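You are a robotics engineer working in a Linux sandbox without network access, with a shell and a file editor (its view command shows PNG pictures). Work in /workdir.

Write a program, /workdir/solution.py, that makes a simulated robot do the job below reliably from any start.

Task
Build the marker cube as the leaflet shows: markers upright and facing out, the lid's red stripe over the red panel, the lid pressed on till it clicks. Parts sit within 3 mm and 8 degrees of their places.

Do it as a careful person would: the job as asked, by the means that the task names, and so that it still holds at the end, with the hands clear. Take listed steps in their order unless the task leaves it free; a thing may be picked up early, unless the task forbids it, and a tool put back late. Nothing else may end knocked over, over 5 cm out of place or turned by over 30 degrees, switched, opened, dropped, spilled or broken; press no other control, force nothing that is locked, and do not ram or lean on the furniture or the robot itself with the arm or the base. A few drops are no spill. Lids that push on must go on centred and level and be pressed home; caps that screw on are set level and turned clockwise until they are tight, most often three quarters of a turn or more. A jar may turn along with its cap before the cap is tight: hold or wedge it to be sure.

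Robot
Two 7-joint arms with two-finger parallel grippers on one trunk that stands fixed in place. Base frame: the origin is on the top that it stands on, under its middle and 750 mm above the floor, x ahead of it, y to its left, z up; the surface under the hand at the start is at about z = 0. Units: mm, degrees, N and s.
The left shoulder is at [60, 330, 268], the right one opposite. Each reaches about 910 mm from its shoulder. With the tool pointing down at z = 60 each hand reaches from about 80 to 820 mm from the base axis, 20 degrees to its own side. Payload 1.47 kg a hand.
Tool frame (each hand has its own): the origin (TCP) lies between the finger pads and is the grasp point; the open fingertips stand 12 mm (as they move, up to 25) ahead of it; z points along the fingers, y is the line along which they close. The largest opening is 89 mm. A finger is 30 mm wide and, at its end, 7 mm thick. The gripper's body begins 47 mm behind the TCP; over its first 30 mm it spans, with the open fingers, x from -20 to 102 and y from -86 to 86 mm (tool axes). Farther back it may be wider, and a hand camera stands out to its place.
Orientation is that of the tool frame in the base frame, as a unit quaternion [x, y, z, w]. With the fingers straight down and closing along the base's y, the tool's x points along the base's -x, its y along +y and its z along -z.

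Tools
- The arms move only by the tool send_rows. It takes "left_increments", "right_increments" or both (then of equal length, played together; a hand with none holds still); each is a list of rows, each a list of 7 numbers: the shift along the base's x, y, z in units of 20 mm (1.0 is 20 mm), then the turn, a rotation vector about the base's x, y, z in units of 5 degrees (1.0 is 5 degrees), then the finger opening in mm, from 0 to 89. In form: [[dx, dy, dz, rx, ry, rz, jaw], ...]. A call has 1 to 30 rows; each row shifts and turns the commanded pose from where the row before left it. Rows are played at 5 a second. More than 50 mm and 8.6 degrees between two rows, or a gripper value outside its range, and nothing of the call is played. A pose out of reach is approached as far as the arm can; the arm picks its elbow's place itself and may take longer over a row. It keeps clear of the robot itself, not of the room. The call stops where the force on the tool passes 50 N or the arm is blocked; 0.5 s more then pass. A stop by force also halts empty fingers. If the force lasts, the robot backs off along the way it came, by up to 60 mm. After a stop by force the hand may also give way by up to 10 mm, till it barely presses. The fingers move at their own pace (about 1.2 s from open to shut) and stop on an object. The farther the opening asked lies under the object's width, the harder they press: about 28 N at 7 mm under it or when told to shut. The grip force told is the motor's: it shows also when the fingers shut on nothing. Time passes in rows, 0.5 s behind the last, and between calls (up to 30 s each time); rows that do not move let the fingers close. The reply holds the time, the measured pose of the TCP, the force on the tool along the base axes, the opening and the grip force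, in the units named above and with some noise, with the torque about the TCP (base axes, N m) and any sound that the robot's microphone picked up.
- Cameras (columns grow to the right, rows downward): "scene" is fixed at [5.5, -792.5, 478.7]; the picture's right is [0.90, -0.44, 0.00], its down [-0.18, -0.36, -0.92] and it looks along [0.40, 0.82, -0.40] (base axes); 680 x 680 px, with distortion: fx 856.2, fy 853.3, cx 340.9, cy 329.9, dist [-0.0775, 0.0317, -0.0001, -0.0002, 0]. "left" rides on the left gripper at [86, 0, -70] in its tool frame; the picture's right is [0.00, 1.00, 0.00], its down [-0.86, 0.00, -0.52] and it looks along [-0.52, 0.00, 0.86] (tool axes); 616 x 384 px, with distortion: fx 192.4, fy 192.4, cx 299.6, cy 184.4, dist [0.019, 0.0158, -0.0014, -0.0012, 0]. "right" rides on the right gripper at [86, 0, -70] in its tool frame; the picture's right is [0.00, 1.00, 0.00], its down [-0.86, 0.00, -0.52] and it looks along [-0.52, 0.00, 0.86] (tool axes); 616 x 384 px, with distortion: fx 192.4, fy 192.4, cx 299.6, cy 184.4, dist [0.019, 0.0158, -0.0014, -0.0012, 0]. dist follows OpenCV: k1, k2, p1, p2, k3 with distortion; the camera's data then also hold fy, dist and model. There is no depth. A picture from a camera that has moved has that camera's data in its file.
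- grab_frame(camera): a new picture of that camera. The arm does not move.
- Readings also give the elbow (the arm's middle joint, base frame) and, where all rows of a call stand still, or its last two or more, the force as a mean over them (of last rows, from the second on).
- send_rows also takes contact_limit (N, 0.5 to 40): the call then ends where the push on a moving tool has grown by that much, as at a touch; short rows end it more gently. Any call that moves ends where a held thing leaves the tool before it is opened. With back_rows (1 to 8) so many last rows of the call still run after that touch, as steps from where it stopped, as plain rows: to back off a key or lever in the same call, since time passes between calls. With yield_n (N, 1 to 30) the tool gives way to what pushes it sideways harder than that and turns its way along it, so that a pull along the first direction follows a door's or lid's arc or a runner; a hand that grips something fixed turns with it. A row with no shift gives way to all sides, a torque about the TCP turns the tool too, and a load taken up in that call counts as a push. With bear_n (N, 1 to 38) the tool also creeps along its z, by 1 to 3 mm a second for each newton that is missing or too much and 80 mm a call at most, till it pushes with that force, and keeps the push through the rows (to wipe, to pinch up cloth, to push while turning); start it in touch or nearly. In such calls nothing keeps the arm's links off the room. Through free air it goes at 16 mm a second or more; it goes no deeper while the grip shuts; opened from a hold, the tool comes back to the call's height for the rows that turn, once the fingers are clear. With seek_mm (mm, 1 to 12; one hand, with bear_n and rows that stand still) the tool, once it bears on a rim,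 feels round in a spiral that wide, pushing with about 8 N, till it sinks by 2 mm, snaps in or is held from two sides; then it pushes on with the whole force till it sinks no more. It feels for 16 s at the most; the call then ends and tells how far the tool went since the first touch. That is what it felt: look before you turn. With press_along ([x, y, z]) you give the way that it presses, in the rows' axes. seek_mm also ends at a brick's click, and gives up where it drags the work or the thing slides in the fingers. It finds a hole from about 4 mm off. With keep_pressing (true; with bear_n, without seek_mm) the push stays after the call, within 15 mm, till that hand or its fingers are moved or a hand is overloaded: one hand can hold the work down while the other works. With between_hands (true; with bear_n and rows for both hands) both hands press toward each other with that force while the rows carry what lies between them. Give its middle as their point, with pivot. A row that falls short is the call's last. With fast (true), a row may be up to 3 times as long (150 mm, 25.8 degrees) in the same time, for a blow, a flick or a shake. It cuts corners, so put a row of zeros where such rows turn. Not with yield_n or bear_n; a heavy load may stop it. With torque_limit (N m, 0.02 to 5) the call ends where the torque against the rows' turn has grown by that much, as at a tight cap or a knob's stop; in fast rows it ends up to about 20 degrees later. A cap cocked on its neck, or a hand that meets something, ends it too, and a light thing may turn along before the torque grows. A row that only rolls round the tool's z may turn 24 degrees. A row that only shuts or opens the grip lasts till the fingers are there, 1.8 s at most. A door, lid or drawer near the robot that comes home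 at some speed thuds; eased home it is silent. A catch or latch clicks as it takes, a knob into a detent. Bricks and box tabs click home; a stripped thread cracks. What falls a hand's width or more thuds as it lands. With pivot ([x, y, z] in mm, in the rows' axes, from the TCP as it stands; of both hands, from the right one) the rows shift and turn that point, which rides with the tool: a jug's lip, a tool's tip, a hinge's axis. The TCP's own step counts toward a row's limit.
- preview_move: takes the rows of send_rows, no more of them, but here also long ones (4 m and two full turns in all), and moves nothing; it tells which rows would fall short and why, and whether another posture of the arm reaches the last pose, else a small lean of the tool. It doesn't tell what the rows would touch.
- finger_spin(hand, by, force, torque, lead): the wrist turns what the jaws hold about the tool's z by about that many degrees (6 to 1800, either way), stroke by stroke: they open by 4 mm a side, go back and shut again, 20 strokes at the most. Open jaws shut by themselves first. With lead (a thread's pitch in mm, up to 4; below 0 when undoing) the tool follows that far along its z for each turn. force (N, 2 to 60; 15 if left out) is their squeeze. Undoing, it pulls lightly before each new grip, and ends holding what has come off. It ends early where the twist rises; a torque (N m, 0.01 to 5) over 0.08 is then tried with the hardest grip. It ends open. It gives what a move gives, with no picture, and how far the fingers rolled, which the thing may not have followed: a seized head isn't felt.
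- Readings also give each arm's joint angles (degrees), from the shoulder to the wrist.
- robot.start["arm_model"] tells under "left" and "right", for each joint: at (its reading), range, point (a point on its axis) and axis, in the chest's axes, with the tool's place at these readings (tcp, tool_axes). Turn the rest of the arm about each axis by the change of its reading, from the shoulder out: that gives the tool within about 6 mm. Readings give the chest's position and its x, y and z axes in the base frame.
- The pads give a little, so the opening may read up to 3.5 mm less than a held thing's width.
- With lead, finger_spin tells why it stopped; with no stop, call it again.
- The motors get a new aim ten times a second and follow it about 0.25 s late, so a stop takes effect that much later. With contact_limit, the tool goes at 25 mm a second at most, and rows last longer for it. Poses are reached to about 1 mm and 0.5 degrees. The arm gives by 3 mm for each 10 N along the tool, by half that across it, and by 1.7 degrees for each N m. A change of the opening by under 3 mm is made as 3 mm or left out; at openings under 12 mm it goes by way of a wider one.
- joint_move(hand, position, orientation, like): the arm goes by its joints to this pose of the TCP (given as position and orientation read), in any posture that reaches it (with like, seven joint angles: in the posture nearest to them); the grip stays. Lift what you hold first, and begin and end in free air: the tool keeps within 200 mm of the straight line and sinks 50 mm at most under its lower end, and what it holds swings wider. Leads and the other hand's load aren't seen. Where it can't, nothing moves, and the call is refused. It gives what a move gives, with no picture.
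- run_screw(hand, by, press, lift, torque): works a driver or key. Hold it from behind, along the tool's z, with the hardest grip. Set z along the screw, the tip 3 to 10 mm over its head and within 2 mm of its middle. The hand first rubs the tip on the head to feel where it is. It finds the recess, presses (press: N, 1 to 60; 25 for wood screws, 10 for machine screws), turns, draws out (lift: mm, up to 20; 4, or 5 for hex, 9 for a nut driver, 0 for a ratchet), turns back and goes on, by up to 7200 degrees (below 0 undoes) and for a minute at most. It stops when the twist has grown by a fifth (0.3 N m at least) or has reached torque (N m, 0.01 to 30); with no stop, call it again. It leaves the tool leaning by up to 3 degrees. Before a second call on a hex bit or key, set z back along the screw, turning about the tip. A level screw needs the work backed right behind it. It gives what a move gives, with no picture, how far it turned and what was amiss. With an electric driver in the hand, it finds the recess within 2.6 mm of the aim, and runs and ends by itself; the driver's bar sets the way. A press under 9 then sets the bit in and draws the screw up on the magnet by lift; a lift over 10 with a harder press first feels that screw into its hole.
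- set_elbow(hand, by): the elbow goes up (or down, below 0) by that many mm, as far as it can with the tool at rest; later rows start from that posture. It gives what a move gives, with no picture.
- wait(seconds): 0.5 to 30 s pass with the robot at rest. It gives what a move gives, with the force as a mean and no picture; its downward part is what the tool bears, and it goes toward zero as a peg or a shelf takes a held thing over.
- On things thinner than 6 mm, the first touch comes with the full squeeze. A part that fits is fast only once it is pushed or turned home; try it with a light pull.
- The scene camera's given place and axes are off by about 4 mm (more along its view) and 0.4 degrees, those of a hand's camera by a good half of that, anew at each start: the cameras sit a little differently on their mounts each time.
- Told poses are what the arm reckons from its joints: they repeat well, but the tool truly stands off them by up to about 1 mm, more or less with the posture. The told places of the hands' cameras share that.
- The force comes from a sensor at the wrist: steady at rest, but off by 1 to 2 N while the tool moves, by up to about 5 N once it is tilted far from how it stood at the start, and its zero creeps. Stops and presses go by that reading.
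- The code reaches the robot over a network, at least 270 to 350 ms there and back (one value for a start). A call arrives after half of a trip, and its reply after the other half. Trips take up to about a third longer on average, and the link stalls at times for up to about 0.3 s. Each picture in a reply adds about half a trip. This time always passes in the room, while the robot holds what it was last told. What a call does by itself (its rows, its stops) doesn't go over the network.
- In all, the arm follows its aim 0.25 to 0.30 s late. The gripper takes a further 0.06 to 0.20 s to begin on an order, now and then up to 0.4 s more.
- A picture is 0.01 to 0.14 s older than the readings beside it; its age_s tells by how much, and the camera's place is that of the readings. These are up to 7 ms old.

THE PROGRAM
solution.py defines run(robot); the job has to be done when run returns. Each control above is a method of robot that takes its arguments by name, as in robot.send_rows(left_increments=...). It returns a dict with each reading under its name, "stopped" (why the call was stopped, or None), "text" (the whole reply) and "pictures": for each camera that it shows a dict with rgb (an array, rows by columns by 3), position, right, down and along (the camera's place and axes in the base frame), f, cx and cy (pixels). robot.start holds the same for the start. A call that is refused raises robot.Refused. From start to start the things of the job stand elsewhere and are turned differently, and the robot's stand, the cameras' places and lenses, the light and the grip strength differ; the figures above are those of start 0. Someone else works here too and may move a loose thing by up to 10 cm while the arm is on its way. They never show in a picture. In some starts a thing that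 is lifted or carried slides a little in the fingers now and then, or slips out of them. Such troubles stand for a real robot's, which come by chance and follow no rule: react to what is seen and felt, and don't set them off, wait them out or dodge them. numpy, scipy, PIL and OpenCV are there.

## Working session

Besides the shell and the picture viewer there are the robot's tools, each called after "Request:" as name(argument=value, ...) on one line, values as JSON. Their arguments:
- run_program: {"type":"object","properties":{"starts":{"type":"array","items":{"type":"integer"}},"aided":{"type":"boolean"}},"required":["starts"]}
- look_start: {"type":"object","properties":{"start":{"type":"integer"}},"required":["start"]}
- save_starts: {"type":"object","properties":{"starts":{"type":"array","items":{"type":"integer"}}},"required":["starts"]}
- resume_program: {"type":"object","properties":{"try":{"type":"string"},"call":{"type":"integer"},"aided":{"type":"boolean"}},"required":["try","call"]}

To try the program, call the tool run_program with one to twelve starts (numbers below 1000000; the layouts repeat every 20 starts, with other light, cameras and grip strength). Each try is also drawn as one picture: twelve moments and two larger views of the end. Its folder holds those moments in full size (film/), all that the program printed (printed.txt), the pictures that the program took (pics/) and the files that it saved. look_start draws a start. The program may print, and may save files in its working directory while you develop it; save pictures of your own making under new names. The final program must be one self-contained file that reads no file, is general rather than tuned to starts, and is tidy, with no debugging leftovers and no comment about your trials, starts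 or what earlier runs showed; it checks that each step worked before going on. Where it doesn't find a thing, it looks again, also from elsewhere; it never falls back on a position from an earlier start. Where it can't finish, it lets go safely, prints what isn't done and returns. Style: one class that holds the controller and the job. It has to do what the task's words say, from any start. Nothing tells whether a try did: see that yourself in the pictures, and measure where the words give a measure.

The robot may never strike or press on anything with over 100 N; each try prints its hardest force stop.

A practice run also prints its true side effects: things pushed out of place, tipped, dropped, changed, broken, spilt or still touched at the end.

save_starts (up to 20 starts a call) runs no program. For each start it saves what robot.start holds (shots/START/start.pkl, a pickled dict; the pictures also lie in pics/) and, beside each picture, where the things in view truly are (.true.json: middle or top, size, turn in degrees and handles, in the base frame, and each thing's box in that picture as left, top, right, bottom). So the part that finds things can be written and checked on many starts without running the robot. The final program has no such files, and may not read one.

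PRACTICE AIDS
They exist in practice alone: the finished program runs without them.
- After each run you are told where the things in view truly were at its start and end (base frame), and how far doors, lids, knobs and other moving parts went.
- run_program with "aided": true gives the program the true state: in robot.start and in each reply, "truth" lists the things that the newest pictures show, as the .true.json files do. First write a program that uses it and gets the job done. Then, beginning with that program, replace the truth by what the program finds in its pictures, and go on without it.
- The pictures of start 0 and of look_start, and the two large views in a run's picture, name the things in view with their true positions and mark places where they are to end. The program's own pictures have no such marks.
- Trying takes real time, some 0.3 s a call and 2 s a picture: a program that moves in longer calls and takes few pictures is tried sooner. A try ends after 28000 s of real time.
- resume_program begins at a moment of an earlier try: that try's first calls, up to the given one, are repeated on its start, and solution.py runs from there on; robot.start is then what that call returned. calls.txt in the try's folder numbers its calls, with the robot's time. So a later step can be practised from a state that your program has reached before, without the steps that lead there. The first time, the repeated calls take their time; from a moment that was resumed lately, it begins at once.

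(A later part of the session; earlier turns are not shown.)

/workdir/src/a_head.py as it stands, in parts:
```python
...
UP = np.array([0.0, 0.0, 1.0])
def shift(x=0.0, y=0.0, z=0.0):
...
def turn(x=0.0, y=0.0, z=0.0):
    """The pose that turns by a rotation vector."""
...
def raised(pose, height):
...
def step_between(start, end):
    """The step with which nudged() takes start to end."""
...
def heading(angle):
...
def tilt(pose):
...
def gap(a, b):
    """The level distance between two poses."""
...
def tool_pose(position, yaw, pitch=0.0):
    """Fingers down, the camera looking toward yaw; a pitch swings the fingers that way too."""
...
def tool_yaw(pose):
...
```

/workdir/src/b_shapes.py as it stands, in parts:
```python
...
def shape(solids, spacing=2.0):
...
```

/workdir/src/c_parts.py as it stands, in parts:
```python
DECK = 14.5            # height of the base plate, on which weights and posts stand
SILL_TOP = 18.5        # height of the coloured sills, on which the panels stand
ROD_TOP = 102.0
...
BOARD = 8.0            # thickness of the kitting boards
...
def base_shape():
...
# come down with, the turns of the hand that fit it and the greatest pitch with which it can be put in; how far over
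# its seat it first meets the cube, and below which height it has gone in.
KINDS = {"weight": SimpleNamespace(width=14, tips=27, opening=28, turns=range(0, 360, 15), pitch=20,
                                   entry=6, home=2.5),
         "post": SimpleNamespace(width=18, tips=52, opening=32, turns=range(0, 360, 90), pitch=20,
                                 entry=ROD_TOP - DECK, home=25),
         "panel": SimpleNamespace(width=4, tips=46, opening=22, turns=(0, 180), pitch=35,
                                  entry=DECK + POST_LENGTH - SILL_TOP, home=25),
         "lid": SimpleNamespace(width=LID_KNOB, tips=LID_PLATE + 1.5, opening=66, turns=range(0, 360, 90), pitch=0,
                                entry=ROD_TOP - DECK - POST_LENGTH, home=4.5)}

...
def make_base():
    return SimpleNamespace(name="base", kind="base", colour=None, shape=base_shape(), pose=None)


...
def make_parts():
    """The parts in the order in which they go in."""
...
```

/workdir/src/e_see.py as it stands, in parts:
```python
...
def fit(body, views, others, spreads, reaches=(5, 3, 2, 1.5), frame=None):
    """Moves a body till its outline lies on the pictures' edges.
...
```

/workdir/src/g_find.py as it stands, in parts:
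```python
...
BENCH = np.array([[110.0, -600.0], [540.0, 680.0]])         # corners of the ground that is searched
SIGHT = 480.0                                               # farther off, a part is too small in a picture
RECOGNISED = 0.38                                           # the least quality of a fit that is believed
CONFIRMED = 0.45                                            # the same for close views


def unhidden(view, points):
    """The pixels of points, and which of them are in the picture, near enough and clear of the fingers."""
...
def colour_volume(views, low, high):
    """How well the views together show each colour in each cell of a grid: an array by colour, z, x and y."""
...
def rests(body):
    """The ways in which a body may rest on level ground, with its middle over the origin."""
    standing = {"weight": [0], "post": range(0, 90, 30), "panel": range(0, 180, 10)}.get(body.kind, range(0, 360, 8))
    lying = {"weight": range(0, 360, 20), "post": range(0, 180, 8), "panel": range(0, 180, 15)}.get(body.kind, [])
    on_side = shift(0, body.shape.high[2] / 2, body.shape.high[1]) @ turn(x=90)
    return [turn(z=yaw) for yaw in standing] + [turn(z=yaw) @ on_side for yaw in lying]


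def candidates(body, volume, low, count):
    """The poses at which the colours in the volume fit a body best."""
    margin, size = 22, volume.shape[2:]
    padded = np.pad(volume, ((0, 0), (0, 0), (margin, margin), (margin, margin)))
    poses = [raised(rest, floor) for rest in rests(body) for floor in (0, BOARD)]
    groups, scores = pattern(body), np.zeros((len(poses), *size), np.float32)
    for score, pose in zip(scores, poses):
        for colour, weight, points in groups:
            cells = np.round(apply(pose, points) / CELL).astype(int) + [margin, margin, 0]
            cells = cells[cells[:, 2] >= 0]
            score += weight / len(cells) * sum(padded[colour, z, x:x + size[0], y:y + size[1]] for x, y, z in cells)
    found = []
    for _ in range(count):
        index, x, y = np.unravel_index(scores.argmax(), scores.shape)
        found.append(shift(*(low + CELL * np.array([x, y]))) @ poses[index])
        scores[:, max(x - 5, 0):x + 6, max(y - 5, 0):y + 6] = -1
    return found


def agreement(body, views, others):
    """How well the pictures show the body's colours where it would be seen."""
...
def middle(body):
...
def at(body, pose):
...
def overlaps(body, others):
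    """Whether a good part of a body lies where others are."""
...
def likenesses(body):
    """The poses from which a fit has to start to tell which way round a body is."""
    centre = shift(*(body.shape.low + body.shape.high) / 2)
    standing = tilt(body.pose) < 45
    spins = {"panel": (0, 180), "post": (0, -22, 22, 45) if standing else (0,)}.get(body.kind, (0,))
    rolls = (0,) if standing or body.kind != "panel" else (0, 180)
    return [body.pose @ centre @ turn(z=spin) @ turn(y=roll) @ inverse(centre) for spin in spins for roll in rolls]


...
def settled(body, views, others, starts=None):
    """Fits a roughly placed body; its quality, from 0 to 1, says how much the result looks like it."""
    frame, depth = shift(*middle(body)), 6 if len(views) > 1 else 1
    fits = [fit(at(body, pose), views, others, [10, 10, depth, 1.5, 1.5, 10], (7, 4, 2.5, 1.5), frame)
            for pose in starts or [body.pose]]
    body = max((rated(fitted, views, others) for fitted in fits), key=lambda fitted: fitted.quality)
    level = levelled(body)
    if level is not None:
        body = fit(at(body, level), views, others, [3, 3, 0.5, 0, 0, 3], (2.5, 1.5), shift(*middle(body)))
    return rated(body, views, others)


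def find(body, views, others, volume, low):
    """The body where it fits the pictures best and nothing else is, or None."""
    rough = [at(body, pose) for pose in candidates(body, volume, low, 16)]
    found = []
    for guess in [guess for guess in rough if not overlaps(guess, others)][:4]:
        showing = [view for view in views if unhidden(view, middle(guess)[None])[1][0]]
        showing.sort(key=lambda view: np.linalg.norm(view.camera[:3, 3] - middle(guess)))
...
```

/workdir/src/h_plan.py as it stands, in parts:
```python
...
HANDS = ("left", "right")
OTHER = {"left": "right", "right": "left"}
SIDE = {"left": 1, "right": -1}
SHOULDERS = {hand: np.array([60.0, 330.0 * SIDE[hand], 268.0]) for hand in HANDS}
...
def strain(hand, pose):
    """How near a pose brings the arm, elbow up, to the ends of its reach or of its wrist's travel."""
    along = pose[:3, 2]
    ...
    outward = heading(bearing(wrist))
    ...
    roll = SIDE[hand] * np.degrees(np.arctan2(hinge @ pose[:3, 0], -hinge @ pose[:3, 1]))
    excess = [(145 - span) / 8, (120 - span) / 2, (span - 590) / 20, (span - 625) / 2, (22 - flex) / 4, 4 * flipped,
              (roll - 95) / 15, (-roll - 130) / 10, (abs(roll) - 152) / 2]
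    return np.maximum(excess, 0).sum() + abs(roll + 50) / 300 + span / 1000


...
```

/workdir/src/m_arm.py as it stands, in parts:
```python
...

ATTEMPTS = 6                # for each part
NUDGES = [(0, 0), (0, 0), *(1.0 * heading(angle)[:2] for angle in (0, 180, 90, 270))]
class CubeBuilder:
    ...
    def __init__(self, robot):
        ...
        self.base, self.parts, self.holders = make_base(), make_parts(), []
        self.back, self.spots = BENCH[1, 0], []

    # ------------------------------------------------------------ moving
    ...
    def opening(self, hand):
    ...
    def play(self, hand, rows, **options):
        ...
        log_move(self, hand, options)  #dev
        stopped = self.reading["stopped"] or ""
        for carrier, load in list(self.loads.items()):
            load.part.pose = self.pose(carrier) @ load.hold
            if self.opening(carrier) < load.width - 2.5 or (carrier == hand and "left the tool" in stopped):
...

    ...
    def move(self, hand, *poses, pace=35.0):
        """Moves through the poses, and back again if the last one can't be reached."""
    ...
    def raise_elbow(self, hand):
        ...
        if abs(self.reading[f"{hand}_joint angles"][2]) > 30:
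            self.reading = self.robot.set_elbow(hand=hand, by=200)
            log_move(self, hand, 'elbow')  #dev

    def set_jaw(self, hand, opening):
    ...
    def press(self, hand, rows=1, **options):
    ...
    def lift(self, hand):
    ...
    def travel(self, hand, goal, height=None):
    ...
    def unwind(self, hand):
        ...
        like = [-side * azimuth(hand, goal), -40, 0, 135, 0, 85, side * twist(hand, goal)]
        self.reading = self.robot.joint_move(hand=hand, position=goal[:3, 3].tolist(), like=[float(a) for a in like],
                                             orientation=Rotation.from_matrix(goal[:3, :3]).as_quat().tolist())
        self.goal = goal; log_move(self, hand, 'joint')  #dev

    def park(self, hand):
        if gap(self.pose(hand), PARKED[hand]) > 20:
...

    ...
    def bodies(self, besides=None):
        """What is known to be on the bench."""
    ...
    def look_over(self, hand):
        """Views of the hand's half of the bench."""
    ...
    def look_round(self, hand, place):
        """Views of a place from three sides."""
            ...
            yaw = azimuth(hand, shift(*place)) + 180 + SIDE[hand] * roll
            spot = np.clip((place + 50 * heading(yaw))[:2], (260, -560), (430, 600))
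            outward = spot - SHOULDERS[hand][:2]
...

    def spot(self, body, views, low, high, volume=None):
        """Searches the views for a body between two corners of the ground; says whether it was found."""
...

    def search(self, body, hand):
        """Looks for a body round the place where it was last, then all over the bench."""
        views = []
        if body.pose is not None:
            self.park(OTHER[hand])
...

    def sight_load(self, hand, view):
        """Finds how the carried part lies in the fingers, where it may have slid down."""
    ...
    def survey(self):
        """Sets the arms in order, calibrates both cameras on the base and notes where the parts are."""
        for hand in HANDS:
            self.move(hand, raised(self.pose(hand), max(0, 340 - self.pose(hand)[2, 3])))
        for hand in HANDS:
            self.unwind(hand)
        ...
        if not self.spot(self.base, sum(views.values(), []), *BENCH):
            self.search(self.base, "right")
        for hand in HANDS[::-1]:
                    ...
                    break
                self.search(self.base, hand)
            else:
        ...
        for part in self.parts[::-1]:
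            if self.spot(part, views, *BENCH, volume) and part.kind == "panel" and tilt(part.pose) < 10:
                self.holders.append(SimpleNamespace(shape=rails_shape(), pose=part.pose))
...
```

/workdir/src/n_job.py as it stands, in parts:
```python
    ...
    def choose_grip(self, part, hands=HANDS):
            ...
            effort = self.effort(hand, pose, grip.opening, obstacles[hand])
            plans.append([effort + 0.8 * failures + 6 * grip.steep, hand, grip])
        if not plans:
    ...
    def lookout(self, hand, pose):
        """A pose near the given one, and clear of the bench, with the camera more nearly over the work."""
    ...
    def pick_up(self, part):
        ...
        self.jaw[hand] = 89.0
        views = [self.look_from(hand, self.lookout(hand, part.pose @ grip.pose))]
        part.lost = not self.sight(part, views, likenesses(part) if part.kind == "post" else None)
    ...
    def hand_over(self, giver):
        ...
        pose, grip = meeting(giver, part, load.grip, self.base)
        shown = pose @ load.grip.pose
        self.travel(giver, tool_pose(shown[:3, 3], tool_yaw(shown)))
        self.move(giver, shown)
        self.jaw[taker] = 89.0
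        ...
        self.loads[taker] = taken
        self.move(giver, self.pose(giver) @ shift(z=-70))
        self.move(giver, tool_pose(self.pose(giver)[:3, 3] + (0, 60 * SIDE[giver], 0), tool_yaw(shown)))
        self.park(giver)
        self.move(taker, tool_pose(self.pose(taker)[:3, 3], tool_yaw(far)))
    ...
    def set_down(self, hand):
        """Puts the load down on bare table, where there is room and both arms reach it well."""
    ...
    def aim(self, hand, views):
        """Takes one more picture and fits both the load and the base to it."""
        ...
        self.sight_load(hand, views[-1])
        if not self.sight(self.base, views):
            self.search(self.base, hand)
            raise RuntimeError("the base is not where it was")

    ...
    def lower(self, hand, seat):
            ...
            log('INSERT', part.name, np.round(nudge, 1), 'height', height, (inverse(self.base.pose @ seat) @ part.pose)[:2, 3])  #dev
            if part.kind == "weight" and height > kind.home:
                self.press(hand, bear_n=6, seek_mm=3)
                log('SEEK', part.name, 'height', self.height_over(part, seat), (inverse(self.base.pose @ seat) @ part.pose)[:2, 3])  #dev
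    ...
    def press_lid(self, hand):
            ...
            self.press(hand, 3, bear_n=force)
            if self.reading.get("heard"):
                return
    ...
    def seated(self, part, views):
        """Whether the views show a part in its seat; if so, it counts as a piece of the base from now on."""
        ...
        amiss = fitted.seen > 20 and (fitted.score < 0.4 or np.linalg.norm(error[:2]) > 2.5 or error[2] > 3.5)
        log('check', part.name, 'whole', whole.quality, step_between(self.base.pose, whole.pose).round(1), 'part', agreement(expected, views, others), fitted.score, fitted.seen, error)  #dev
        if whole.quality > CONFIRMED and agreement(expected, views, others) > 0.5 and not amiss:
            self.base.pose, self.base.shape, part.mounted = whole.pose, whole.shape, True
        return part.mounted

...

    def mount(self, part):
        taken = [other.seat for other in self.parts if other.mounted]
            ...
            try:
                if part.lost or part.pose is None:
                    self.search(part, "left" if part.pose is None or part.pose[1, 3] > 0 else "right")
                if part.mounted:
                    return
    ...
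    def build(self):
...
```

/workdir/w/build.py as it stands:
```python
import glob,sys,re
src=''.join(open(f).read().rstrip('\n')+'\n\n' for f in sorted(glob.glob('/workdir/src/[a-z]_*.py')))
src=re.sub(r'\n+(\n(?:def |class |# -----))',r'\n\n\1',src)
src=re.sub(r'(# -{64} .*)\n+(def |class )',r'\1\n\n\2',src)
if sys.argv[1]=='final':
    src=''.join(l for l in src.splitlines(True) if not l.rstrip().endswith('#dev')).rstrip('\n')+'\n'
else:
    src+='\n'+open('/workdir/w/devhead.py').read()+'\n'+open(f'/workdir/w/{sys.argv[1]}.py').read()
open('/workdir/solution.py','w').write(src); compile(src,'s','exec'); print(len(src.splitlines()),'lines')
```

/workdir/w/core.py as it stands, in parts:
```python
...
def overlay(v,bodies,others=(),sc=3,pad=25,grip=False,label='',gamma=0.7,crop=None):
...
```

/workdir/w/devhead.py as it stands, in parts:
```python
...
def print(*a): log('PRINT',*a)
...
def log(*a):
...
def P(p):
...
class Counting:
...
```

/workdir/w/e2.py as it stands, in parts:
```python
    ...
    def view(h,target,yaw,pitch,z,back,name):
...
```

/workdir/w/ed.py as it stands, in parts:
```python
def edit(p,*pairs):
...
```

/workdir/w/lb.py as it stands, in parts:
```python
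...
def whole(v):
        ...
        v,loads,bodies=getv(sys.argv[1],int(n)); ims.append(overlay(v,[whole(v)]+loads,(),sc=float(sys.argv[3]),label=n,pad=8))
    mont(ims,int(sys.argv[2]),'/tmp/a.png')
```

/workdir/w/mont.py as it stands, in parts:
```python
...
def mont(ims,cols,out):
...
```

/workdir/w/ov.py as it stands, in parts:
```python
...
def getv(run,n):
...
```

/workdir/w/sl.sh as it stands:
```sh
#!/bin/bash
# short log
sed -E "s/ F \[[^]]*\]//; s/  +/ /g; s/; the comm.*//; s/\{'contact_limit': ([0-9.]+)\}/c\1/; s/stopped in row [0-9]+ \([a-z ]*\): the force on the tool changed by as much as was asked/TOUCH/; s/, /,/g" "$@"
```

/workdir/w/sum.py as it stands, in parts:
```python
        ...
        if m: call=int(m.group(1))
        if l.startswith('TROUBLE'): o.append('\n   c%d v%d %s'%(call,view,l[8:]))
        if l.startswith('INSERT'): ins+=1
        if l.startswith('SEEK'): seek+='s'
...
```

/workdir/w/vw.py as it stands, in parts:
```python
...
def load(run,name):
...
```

```bash
cd /workdir; for f in runs/015_start203 runs/015_start219 runs/018_start22{3,7,9} runs/018_start233; do echo $f; grep -B6 -A12 '^PRINT.*slipped' $f/log.txt | grep -v 'view\|PRINT\|TROUBLE\|====\|plans\|sight' | bash w/sl.sh | awk '/left the tool/{print;f=0;next} /^spot|^check/{print;next} / o (13|21)\.[0-9] 2[0-9]/{print}' | cut -c1-75; grep -m1 'calibrate left' $f/log.txt | cut -c50-; done; sed -n 225,236p runs/007_start1/log.txt | bash w/sl.sh | cut -c1-100
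```

```text
runs/015_start203
 mv101 l t251 [269. 265.8 180.6] y-181 e [-65.6 163.9 9.5 0.2 0.4 -84.5] o 
spot steel weight ('(124.31 284.45 -0.11 y2.4 t0.0)',0.42)
18] (319.75 173.65 0.00 y-81.5 t0.0) 0.99
runs/015_start219
 mv64 l t164 [268.2 361.6 59.7] y-219 e [ 0.9 1.2 0.3 0.3 -0.1 -0.1] o 13.7
 mv65 l t166 [267.8 361.2 79.5] y-219 e [-0.4 -0.4 -0.2 -0.1 0.1 0. ] o 13.
 mv66 l t170 [335.3 72.5 179.8] y34 e [-27. 112.5 10. 0.1 0.3 29.7] o 3.6 0
spot brass weight ('(291.80 144.16 -0.23 y3.1 t0.0)',0.81)
01] (313.79 -24.72 0.00 y94.1 t0.0) 0.98
runs/018_start223
 mv120 r t222 [307.6 124. 172.4] y-81 e [ 0. -0.4 -0.1 -0.2 -0. 0.3] o 13.7
 mv121 r t223 [307.5 124.2 172.8] y-81 e [-0.1 -0.2 0.3 -0.2 -0.2 0.3] o 13
 mv123 r t225 [299.7 189.3 173. ] y-82 e [ 0.4 0. -0.5 -0.1 0.1 -0.2] o 3.6
07] (318.81 173.11 0.00 y-81.7 t0.0) 0.98
runs/018_start227
 mv120 r t221 [251.4 251.5 59.7] y-59 e [ 0.4 -0.3 -0.2 0.2 0.3 -0.3] o 13.
 mv121 r t223 [250.7 251.1 79.7] y-59 e [-0.7 -0.4 0. 0. 0. 0. ] o 4.1 0.1 
04] (314.15 78.38 0.00 y-19.9 t0.0) 0.98
runs/018_start229
 mv115 l t207 [376.8 385. 29. ] y-92 e [-0.1 0.4 0.3 0.1 -0.1 0.3] o 21.6 2
 mv116 l t208 [376.9 385.1 48.8] y-92 e [ 0.1 0.1 -0.2 0. 0. 0. ] o 21.6 26
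 mv117 l t210 [376.2 384.6 157.3] y-92 e [-0.7 -0.5 0.1 0. 0.2 0. ] o 21.6 
 mv118 l t213 [324.4 255.9 169.6] y-180 e [ 0.5 0.5 0.4 0. 0.3 -0.1] o 21.6
 mv119 l t216 [281.6 149.7 179.3] y-253 e [10.7 24. -1.9 -0.2 0.1 16.6] o 1
03] (312.45 -95.98 0.00 y179.0 t0.0) 0.97
runs/018_start233
 mv87 l t164 [441.2 369.9 59.5] y-181 e [ 0.7 1.2 -0.3 -0.3 -0.1 -0.2] o 13
 mv89 l t167 [440.4 369.6 87.5] y-181 e [ -0.4 -0.4 -91.9 0. 0. 0. ] o 4.0 
 mv162 r t281 [221.5 187. 31. ] y-87 e [-0.5 0.1 0.8 -0.4 -0.3 0. ] o 21.7 
 mv163 r t282 [221.8 187.4 50.2] y-87 e [ 0.3 0.4 -0.8 0. 0. 0. ] o 11.5 0.
 mv198 r t343 [222.7 188.6 30.8] y-84 e [ 0.7 -0.1 0.4 -0.1 0.2 0.4] o 21.7
 mv199 r t345 [222.2 188.8 50.3] y-84 e [-0.5 0.2 -0.5 0. 0. 0. ] o 21.7 24
 mv200 r t348 [223.2 190.2 159.1] y-84 e [ 1. 1.4 0.4 -0.1 0.1 -0.1] o 21.7
 mv201 r t350 [237.8 80.7 167.2] y-144 e [-3.6 17.7 -1. 0.2 0.1 10.7] o 12.
07] (392.27 80.47 0.00 y13.4 t0.0) 0.98
fit2 corner post (399.42 205.17 7.68 y-90.1 t0.0) 0.91 213
 mv143 l t233 [398.6 205.9 84.1] y90 e [-0.8 0.7 -0.6 0.2 -0.1 0.1] o 32.4 0.1 J [-3,-6,24,150,4,36,
 mv144 l t235 [398.9 205.9 84.1] y90 e [0. 0. 0. 0. 0. 0.] o 18.0 22.3 J [-3,-6,23,150,5,36,-74] gri
 view 61 left
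hold before [ 0.67 -1.47 -0.31 0. -0.49 0.22]
held [ 0.2 -0.83 -0.64 0.78 -0.81 0. ] 0.92 83
 mv146 l t237 [399.3 205.1 115. ] y90 e [-0.1 -0.1 0.3 0.1 -0.1 0.1] o 18.0 21.9 J [-2,-11,23,148,6,
 mv147 l t238 [398.6 204.8 201.9] y90 e [-0.8 -0.4 -0.1 0.1 -0.1 0.1] o 18.0 22.3 J [-3,-21,22,141,9
 view 62 left
held [ 0.11 -0.58 -0.5 0.55 -0.87 0. ] 0.99 83
 mv149 l t243 [173.9 -31. 191.7] y-178 e [ 2. 1.4 0.3 -0. 0. -0.5] o 8.6 0.1 J [-3,-42,66,136,40,70,
 view 63 left
```

```bash
cd /workdir; grep -h "heard" runs/018_start220/log.txt runs/018_start233/log.txt | sed 's/.*J \[//' | cut -c1-200; grep -h -B1 -A4 'seek\|felt\|sank' runs/018_start228/texts.txt | head -20 | cut -c1-250; cat w/f2.py; sed -n '/def things/,$p' w/truth.py | head -30
```

```text
49, 1, 8, 134, 0, 46, -85] {'bear_n': 30}  ('heard', 'snap')
42, 0, 24, 128, 0, 52, 30]  stopped in row 9 (right hand): the held thing left the tool; the commanded pose is now the measured one ('heard', 'thud')
46, 18, 5, 112, -2, 51, 39] {'bear_n': 30}  ('heard', 'snap')
from f1 import *
for s in sys.argv[1:]:
    s=int(s); V=survey(s); B=tb(s); t=time.time()
    vol=colour_volume(V,*BENCH); o='== %d '%s
    P=make_parts(); known=[]
    for p in [make_base(),*P[::-1]]:
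        f=find(p,V,known,vol,BENCH[0])
        if f is None: o+=' | %s NONE'%p.name; continue
        b=min((b for b in B if b.name==p.name),key=lambda b:np.linalg.norm(middle(f)-b.mid)); d=np.linalg.norm(middle(f)-b.mid)
        yaw='' if p.kind=='weight' else 'y%.0f'%wrap(bearing(f.pose[:,0])-bearing(b.pose[:,0]),90 if p.kind=='post' else 360)
        o+=' |%s %.2f %s'%(p.name[:2],f.quality,'%.0f%s%s'%(d,'t%.0f'%tilt(f.pose) if tilt(f.pose)>.5 else '',yaw) if d<25 else 'FALSE(%d,%d)'%tuple(middle(f)[:2]))
        known.append(f)
        if p.kind=='panel': known.append(SimpleNamespace(shape=rails_shape(),pose=f.pose))
    print(o,'T%.0f'%(time.time()-t))
def things(s):
    out=[]
    for c in ('scene','left','right'):
        for t in json.load(open(f'/workdir/shots/{s}/pics/000_{c}.true.json'))['things']:
            if not any(o['name']==t['name'] and o['centre']==t['centre'] for o in out): out.append(t)
    return out
if __name__=='__main__':
  for s in range(20):
    print('--',s)
    T=things(s)
    def f(t): return '(%d,%d,%d y%d%s)'%(*t['centre'],t.get('yaw',999),' T%d'%t['tilt'] if t.get('tilt') else '')
    names=[]
    for t in T:
        if t['name'] not in names: names.append(t['name'])
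    print('; '.join(n.replace(' marker panel','')+' '+''.join(f(t) for t in T if t['name']==n) for n in names))
```

```bash
cd /workdir/w; cp -r ../src /tmp/src_018; cat > /tmp/e.py <<'E'
from ed import edit
edit('g_find.py',
('''RECOGNISED = 0.38                                           # the least quality of a fit that is believed
CONFIRMED = 0.45                                            # the same for close views
''','''GLIMPSED = 0.3                                              # the least quality of a fit to a single view
RECOGNISED = 0.38                                           # the same for a search
CONFIRMED = 0.45                                            # the same for several close views
CERTAIN = 0.62                                              # with such a fit, a search ends
'''),
('''    """The ways in which a body may rest on level ground, with its middle over the origin."""''',
 '''    """The ways in which a body may rest on the table, a board or the cube, with its middle over the origin."""'''),
('''    return [turn(z=yaw) for yaw in standing] + [turn(z=yaw) @ on_side for yaw in lying]
''','''    floors = [0, BOARD] + {"base": [], "lid": [ROD_TOP - 4]}.get(body.kind, [SILL_TOP])
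    poses = [turn(z=yaw) for yaw in standing] + [turn(z=yaw) @ on_side for yaw in lying]
    return [raised(pose, floor) for pose in poses for floor in floors]
'''),
('''fit a body best."""''','''fit a body best, standing or lying."""'''),
('''    poses = [raised(rest, floor) for rest in rests(body) for floor in (0, BOARD)]
''','''    poses = rests(body)
    standing = np.array([tilt(pose) < 45 for pose in poses])
'''),
('''cells[cells[:, 2] >= 0]''','''cells[(cells[:, 2] >= 0) & (cells[:, 2] < volume.shape[1])]'''),
('''scores[:, max(x - 5, 0)''','''scores[standing == standing[index], max(x - 5, 0)'''),
('''    rolls = (0,) if standing or body.kind != "panel" else (0, 180)
''','''    rolls = (0,) if standing else {"weight": (0, 180), "panel": (0, 90, 180, 270)}.get(body.kind, (0,))
'''),
(('''    frame, depth = shift(*middle(body))''','''    body = max((rated'''),
'''    spreads = [10, 10, 6, 3, 3, 10] if len(views) > 1 else [10, 10, 1, 1.5, 1.5, 10]
    fits = [fit(at(body, pose), views, others, spreads, (7, 4, 2.5, 1.5), shift(*middle(body)))
            for pose in starts or [body.pose]]
'''),
(('''    rough = [at(body, pose)''',None),
'''    rough = [at(body, pose) for pose in candidates(body, volume, low, 30)]
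    found = []
    for guess in [guess for guess in rough if not overlaps(guess, others)][:8]:
        showing = [view for view in views if unhidden(view, middle(guess)[None])[1][0]]
        showing.sort(key=lambda view: np.linalg.norm(view.camera[:3, 3] - middle(guess)))
        fitted = settled(guess, showing[:1 if body.kind == "base" else 5], others, likenesses(guess))
        if fitted.quality > RECOGNISED and not overlaps(fitted, others):
            found.append(fitted)
            if fitted.quality > CERTAIN + 0.1:
                break
    return max(found, key=lambda fitted: fitted.quality, default=None)
'''))
edit('h_plan.py',
('''    excess = [(145 - span) / 8, (120 - span) / 2, (span - 590) / 20, (span - 625) / 2, (22 - flex) / 4, 4 * flipped,
              (roll - 95) / 15, (-roll - 130) / 10, (abs(roll) - 152) / 2]''',
'''    apart = gap(pose @ shift(z=-90), shift(*SHOULDERS[OTHER[hand]]))
    excess = [(145 - span) / 8, (120 - span) / 2, (span - 590) / 20, (span - 625) / 2, (22 - flex) / 4, 4 * flipped,
              (roll - 95) / 15, (-roll - 130) / 10, (abs(roll) - 152) / 2, (205 - apart) / 3]'''),
('''to the ends of its reach or of its wrist's travel."""''','''to the ends of its reach and travel or to the other shoulder."""'''))
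edit('c_parts.py',
('''entry=6, home=2.5),''','''entry=6, home=2.5, seeks=True),'''),
('''entry=ROD_TOP - DECK, home=25),''','''entry=ROD_TOP - DECK, home=25, seeks=False),'''),
('''- SILL_TOP, home=25),''','''- SILL_TOP, home=25, seeks=False),'''),
('''home=4.5)}''','''home=3.5, seeks=True)}'''),
('''# its seat it first meets the cube, and below which height it has gone in.''','''# its seat it first meets the cube, below which height it has gone in, and whether it may feel round for its seat.'''),
('''shape=base_shape(), pose=None)''','''shape=base_shape(), pose=None, lost=False)'''))
edit('m_arm.py',
('ATTEMPTS = 6 ','ATTEMPTS = 10'),
('''        self.back, self.spots = BENCH[1, 0], []
''','''        self.back, self.spots, self.clicked = BENCH[1, 0], [], False
'''),
('''        stopped = self.reading["stopped"] or ""
''','''        stopped = self.reading["stopped"] or ""
        self.clicked |= any(sound in str(self.reading.get("heard")) for sound in ("snap", "click"))
'''),
('''            self.reading = self.robot.set_elbow(hand=hand, by=200)
''','''            with suppress(self.robot.Refused):
                self.reading = self.robot.set_elbow(hand=hand, by=200)
'''),
(('''        self.reading = self.robot.joint_move(''','''        self.goal = goal'''),
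'''        orientation = Rotation.from_matrix(goal[:3, :3]).as_quat()
        with suppress(self.robot.Refused):
            self.reading = self.robot.joint_move(hand=hand, position=goal[:3, 3].tolist(),
                                                 orientation=orientation.tolist(), like=np.array(like).tolist())
'''),
('''    def park(self, hand):''','''    def withdraw(self, hand):
        """Takes a hand back from the other one and turns its fingers down."""
        self.move(hand, self.pose(hand) @ shift(z=-70))
        self.move(hand, tool_pose(self.pose(hand)[:3, 3] + (0, 60 * SIDE[hand], 0), tool_yaw(self.pose(hand))))

    def park(self, hand):'''),
('''(place + 50 * heading(yaw))[:2]''','''(place - 10 * heading(yaw))[:2]'''),
(('''    def spot(self''','''    def sight_load'''),
'''    def spot(self, body, views, low, high, least=RECOGNISED, volume=None):
        """Searches the views for a body between two corners of the ground; says whether it was found."""
        volume = colour_volume(views, low, high) if volume is None else volume
        found = find(body, views, self.bodies(body), volume, low)
        log('spot', body.name, found and (P(found.pose), round(found.quality, 2)))  #dev
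        if found is None or found.quality < least:
            return False
        body.pose, body.lost = found.pose, False
        return True

    def search(self, body, hand):
        """Looks for a body round the place where it was last, then all over the bench."""
        views = []
        if body.pose is not None:
            self.park(OTHER[hand])
            place = middle(body)
            views = self.look_round(hand, place)
            near = body is not self.base and gap(body.pose, self.base.pose) < 90
            if near and (body.kind != "lid" or self.clicked) and self.seated(body, views):
                return
            low, high = np.clip([place[:2] - 180, place[:2] + 180], BENCH[0] - [0, 0], BENCH[1])
            if self.spot(body, views, low, high, CERTAIN):
                return
        for looker in (OTHER[hand], hand):
            views += self.look_over(looker)
        if not self.spot(body, views, *BENCH):
            raise RuntimeError(f"the {body.name} is nowhere to be seen")

    def sight(self, body, views, starts=None, others=()):
        """Fits a body to close views; says whether it is where it was thought to be."""
        fitted = settled(body, views, [*self.bodies(body), *others], starts)
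        log('sight', body.name, P(fitted.pose), 'moved', step_between(body.pose, fitted.pose).round(1), 'q', fitted.quality, fitted.score, fitted.seen)  #dev
        if fitted.quality < (CONFIRMED if len(views) > 1 else GLIMPSED):
            return False
        body.pose = fitted.pose
        return True

'''.replace('BENCH[0] - [0, 0], BENCH[1]','*BENCH')),
('''*BENCH, volume) and''','''*BENCH, volume=volume) and'''))
edit('n_job.py',
('effort + 0.8 * failures','effort + 1.5 * failures'),
('''self.lookout(hand, part.pose @ grip.pose))]''','''self.lookout(hand, raised(part.pose @ grip.pose, 55)))]'''),
('''        shown = pose @ load.grip.pose
''','''        shown = pose @ load.grip.pose
        self.park(taker)
'''),
('''        self.move(giver, self.pose(giver) @ shift(z=-70))
        self.move(giver, tool_pose(self.pose(giver)[:3, 3] + (0, 60 * SIDE[giver], 0), tool_yaw(shown)))
''','''        self.withdraw(giver)
'''),
('''        if not self.sight(self.base, views):
            self.search(self.base, hand)
            raise''','''        self.base.lost = not self.sight(self.base, views)
        if self.base.lost:
            raise'''),
('''            if part.kind == "weight" and height > kind.home:
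                self.press(hand, bear_n=6, seek_mm=3)''','''            if height < -5:
                self.aim(hand, [])
            if kind.seeks and height > kind.home:
                self.press(hand, bear_n=6, seek_mm=3)'''),
('''            if self.reading.get("heard"):''','''            if self.clicked:'''),
(('''        log('check',''','''        return part.mounted'''),
'''        shown = agreement(expected, views, others) > 0.5 or (fitted.seen > 40 and fitted.score > 0.8)
        log('check', part.name, 'whole', whole.quality, step_between(self.base.pose, whole.pose).round(1), 'part', agreement(expected, views, others), fitted.score, fitted.seen, error)  #dev
        self.base.lost = whole.quality < RECOGNISED
        if shown and not amiss and not self.base.lost:
            self.base.pose, self.base.shape, part.mounted = whole.pose, whole.shape, True
'''),
(('''        for hand in HANDS:
            with suppress(RuntimeError):
                if hand not in self.loads and''','''    def mount'''),
'''        meeting_hands = gap(*map(self.pose, HANDS)) < 220
        for hand in HANDS:
            with suppress(RuntimeError):
                if hand not in self.loads and self.jaw[hand] < 20:
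                    self.set_jaw(hand, 22)
                if hand not in self.loads and meeting_hands:
                    self.withdraw(hand)
                self.lift(hand)

'''),
('''                if part.lost or part.pose is None:
                    self.search(part, "left" if part.pose is None or part.pose[1, 3] > 0 else "right")
''','''                for body in (self.base, part):
                    if body.lost or body.pose is None:
                        self.search(body)
'''))
edit('m_arm.py',
('''    def search(self, body, hand):
        """Looks for a body round the place where it was last, then all over the bench."""
        views = []
''','''    def search(self, body):
        """Looks for a body round the place where it was last, then all over the bench."""
        hand, views = "left" if body.pose is None or body.pose[1, 3] > 0 else "right", []
'''),
('self.search(self.base, "right")','self.search(self.base)'),('self.search(self.base, hand)','self.search(self.base)'))
E
python /tmp/e.py && python build.py full && cat > f3.py <<'E'
# replay a local search: python f3.py run name v1 v2 ...   (name with _ for space)
from ov import *
from lb import whole
import time
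def replay(run,name,ids,verbose=True):
    V=[getv(run,n)[0] for n in ids]; v=V[0]; B=v.d['bodies']; parts=make_parts()
    k=next(i for i,(n,p,m) in enumerate(B[1:]) if not m and n==name)
    part=parts[k]; part.pose=B[k+1][1]
    others=[whole(v)]+[at(q,p) for i,(q,(n,p,m)) in enumerate(zip(parts,B[1:])) if not m and i!=k and p is not None]
    place=middle(part); low,high=np.clip([place[:2]-180,place[:2]+180],*BENCH) if len(ids)<5 else BENCH
    t=time.time(); f=find(part,V,others,colour_volume(V,low,high),low)
    print(run,name,f and (middle(f).round(1),round(tilt(f.pose)),round(f.quality,2)),'T%.0f'%(time.time()-t),[(t['centre'],t['yaw'],t['tilt']) for w in V[:1] for t in w.d['truth'] if name.split()[0] in t['name'] and name.split()[-1] in t['name'] and 'centre' in t])
    return V,f,others
if __name__=='__main__':
    V,f,others=replay(sys.argv[1],sys.argv[2].replace('_',' '),list(map(int,sys.argv[3:])))
    if f: mont([overlay(v,[f],others,sc=3,pad=40) for v in V[:6]],3,'/tmp/a.png')
E
python f3.py 018_start229 brass_weight 28 29 30; python f3.py 018_start229 brass_weight 41 42 43;  python f3.py 018_start234 corner_post 65 66 67; python f2.py 100 103 104 109 112 113 118
```

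```text
== 100  |ba 0.92 2y-0 |li 0.71 1y0 |re 0.80 1y1 |bl 0.66 2y0 |gr 0.74 1y0 |ye 0.80 2y0 |co 0.85 2y-1 |co 0.79 2y-0 |co 0.75 2y1 |co 0.80 2y-0 |st 0.90 1 |br 0.90 2 |br 0.81 2t90 T35
== 103  |ba 0.92 1y0 |li 0.81 1t5y0 |re 0.67 1y0 |bl 0.71 1y-0 |gr 0.75 1y0 |ye 0.82 1y0 |co 0.76 1y-0 |co 0.75 1y2 |co 0.79 1y0 |co 0.92 1y1 |st 0.64 1 |br 0.89 6t90 |br 0.83 1 T39
== 104  |ba 0.90 2y0 |li 0.62 1y-0 |re 0.79 2y-0 |bl 0.74 1y-0 |gr 0.65 1y-0 |ye 0.79 1y0 |co 0.80 2y-0 |co 0.78 2y-1 |co 0.72 2y-1 |co 0.82 2y-1 |st 0.77 2t90 |br 0.87 3 |br 0.76 2 T37
== 109  |ba 0.89 1y-0 |li 0.68 0y-0 |re 0.71 1y0 |bl 0.65 1y-1 |gr 0.56 2y1 |ye 0.70 1y0 |co 0.80 1y-1 |co 0.84 2y-1 |co 0.76 1y-0 |co 0.73 2y-1 |st 0.84 1t90 |br 0.90 1t90 |br 0.87 2 T38
== 112  |ba 0.89 0y0 |li 0.82 1y-0 |re 0.74 1y1 |bl 0.67 2y-0 |gr 0.67 1y0 |ye 0.72 2y1 |co 0.75 1y0 |co 0.73 1y-2 |co 0.73 2y1 |co 0.79 2y0 |st 0.82 2t90 |br 0.91 0 |br 0.80 1 T36
== 113  |ba 0.88 1y0 |li 0.85 1y1 |re 0.77 1y1 |bl 0.63 2y-0 |gr 0.66 1y0 |ye 0.76 2y1 |co 0.70 1y-3 |co 0.62 1y0 |co 0.74 2y-2 |co 0.83 1y-2 |st 0.76 1t90 |br 0.82 1 |br 0.80 2 T41
== 118  |ba 0.88 2y0 |li 0.73 0y0 |re 0.77 1y0 |bl 0.73 1y-0 |gr 0.66 0y0 |ye 0.78 0y0 |co 0.84 1y1 |co 0.81 2y-3 |co 0.79 2y-2 |co 0.85 1y-1 |st 0.82 2 |br 0.88 1 |br 0.86 1t90 T42Traceback (most recent call last):
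  File "/tmp/e.py", line 1, in <module>
    from ed import edit
ModuleNotFoundError: No module named 'ed'
python3.13: can't open file '/workdir/w/f3.py': [Errno 2] No such file or directory
python3.13: can't open file '/workdir/w/f3.py': [Errno 2] No such file or directory
python3.13: can't open file '/workdir/w/f3.py': [Errno 2] No such file or directory
```

```bash
cd /workdir/w; PYTHONPATH=. python /tmp/e.py && python build.py full; cat > f3.py <<'E'
# replay a local search: python f3.py run name v1 v2 ...   (name with _ for space)
from ov import *
from lb import whole
import time
def replay(run,name,ids,verbose=True):
    V=[getv(run,n)[0] for n in ids]; v=V[0]; B=v.d['bodies']; parts=make_parts()
    k=next(i for i,(n,p,m) in enumerate(B[1:]) if not m and n==name)
    part=parts[k]; part.pose=B[k+1][1]
    others=[whole(v)]+[at(q,p) for i,(q,(n,p,m)) in enumerate(zip(parts,B[1:])) if not m and i!=k and p is not None]
    place=middle(part); low,high=np.clip([place[:2]-180,place[:2]+180],*BENCH) if len(ids)<5 else BENCH
    t=time.time(); f=find(part,V,others,colour_volume(V,low,high),low)
    print(run,name,f and (middle(f).round(1),round(tilt(f.pose)),round(f.quality,2)),'T%.0f'%(time.time()-t),[(t['centre'],t['yaw'],t['tilt']) for w in V[:1] for t in w.d['truth'] if name.split()[0] in t['name'] and name.split()[-1] in t['name'] and 'centre' in t])
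    return V,f,others
if __name__=='__main__':
    V,f,others=replay(sys.argv[1],sys.argv[2].replace('_',' '),list(map(int,sys.argv[3:])))
    if f: mont([overlay(v,[f],others,sc=3,pad=40) for v in V[:6]],3,'/tmp/a.png')
E
python f3.py 018_start229 brass_weight 28 29 30; python f3.py 018_start229 brass_weight 41 42 43;  python f3.py 018_start234 corner_post 65 66 67; (python f2.py 100 103 104 109 & python f2.py 112 113 118 110; wait)
```

```text
1481 lines
018_start229 brass weight (array([290.8, 160.2,  19. ]), 90, 0.89) T1 [([332.0, -78.0, 34.0], -139.0, 0), ([291.0, 161.0, 19.0], -150.0, 90)]
018_start229 brass weight (array([290.7, 160.6,  18.3]), 90, 0.92) T1 [([332.0, -78.0, 34.0], -139.0, 0), ([291.0, 161.0, 19.0], -150.0, 90)]
018_start234 corner post (array([390.3, 255. ,  48.2]), 0, 0.62) T3 [([263.0, 50.0, 54.0], -158.0, 0), ([298.0, -35.0, 54.0], -68.0, 0), ([213.0, -71.0, 54.0], -157.0, 0), ([390.0, 256.0, 48.0], -88.0, 0)]
== 100  |ba 0.92 2y-0 |li 0.71 1y0 |re 0.74 1y1 |bl 0.66 2y0 |gr 0.74 1y0 |ye 0.80 2y0 |co 0.85 2y-1 |co 0.79 2y-0 |co 0.75 2y1 |co 0.80 2y-0 |st 0.89 1 |br 0.91 2 |br 0.81 2t90 T30
== 103  |ba 0.92 1y0 |li 0.81 1t5y0 |re 0.67 1y0 |bl 0.71 1y-0 |gr 0.75 1y0 |ye 0.80 1y0 |co 0.76 1y-0 |co 0.75 1y1 |co 0.72 1y2 |co 0.91 1y1 |st 0.64 1 |br 0.83 1 |br 0.74 9t90 T37
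== 104  |ba 0.90 2y0 |li 0.62 1y-0 |re 0.73 2y0 |bl 0.74 1y-0 |gr 0.65 1y-0 |ye 0.78 1y0 |co 0.80 2y-1 |co 0.78 2y-1 |co 0.72 2y-1 |co 0.82 2y-1 |st 0.77 2t90 |br 0.75 2 |br 0.87 3 T33
== 109  |ba 0.89 1y-0 |li 0.68 0y-0 |re 0.72 1y0 |bl 0.65 1y-1 |gr 0.56 2y1 |ye 0.70 1y0 |co 0.80 2y-1 |co 0.83 1y-1 |co 0.75 1y-0 |co 0.73 2y-1 |st 0.85 1t90 |br 0.90 1t90 |br 0.86 2 T43
== 112  |ba 0.89 0y0 |li 0.82 1y-0 |re 0.73 1y1 |bl 0.68 2y-0 |gr 0.67 1y0 |ye 0.72 2y1 |co 0.73 1y-2 |co 0.75 1y0 |co 0.73 2y1 |co 0.79 2y0 |st 0.82 2t90 |br 0.80 1 |br 0.90 0 T34
== 113  |ba 0.88 1y0 |li 0.85 1y1 |re 0.77 1y1 |bl 0.63 2y-0 |gr 0.66 1y0 |ye 0.76 2y1 |co 0.71 1y-5 |co 0.61 1y0 |co 0.73 2y-2 |co 0.83 1y-3 |st 0.76 1t90 |br 0.81 1 |br 0.80 2 T44
== 118  |ba 0.88 2y0 |li 0.73 0y0 |re 0.77 1y0 |bl 0.73 1y-0 |gr 0.66 0y0 |ye 0.72 0y0 |co 0.81 2y-3 |co 0.84 1y1 |co 0.77 1y-0 |co 0.88 2y-3 |st 0.82 2 |br 0.87 1 |br 0.86 1t90 T23
== 110  |ba 0.90 1y-0 |li 0.80 1t8y-0 |re 0.71 3y-0 |bl 0.61 1y-0 |gr 0.60 2y-0 |ye 0.69 1y-0 |co 0.87 1y-1 |co 0.79 1y0 |co 0.72 1y-1 |co 0.77 1y0 |st 0.67 1 |br 0.82 1 |br 0.70 1 T45
```

```bash
cd /workdir/w; cat > drop.py <<'E'
DROP_P=dict(weight=.7,post=.3,panel=.3,lid=.5)
ATTEMPTS=6
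class Dropper(CubeBuilder):
    def __init__(s,r):
        super().__init__(r); s.rng=np.random.default_rng(int(abs(r.start['pictures']['left']['rgb'].astype(np.int64).sum()))); s.count=None; s.done=set()
    def close_on(s,hand,part,grip):
        load=super().close_on(hand,part,grip)
        if id(part) not in s.done:
            s.done.add(id(part)); s.count=None
            if s.rng.random()<DROP_P[part.kind]: s.count=int(s.rng.integers(3,42))
        return load
    def play(s,hand,rows,**o):
        if hand in s.loads and s.count is not None and not o and any(any(r[:6]) for r in rows):
            if s.count<len(rows):
                k=s.count; s.count=None; j=s.jaw[hand]; w=min(89,s.opening(hand)+14)
                rows=[list(r) for r in rows[:k+3]]; rows+=[[0]*6+[j] for _ in range(k+3-len(rows))]
                for r in rows[k:]: r[6]=w
                s.reading=s.robot.send_rows(**{f'{hand}_increments':rows[:30]})
                log('DROP',s.loads[hand].part.name,s.pose(hand)[:3,3].round(),s.reading.get('heard'))
                rows=[[0]*6+[j]]
            else: s.count-=len(rows)
        return super().play(hand,rows,**o)
    def mount(s,part):
        try: super().mount(part)
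        except RuntimeError as e:
            log('TROUBLE GAVE UP',e); part.lost=True
            for h in list(s.loads):
                with suppress(RuntimeError): s.set_down(h)
def run(robot):
    Dropper(Counting(robot)).build()
E
python - <<'E'
s=open('/workdir/w/sum.py').read()
s=s.replace("        if l.startswith('INSERT')","        if l.startswith('DROP'): o.append('\\n  '+l)\n        if l.startswith('spot') and view>21 and 'None' not in l: o.append(' >'+re.sub(r'\\.\\d+','',l[l.index(\"'\")+1:l.rindex(\"'\")])+l[l.rindex(','):-1])\n        if l.startswith('INSERT')")
s=s.replace("if l.startswith('TROUBLE'): o.append('\\n   c%d v%d %s'%(call,view,l[8:]))","if l.startswith('TROUBLE'): o.append((' ' if o and 'DROP' in o[-1] else '\\n   ')+'c%d v%d %s'%(call,view,l[8:].replace('it slipped out of the fingers','SLIP')))")
open('/workdir/w/sum.py','w').write(s)
E
python build.py drop
```

```text
1509 lines
```

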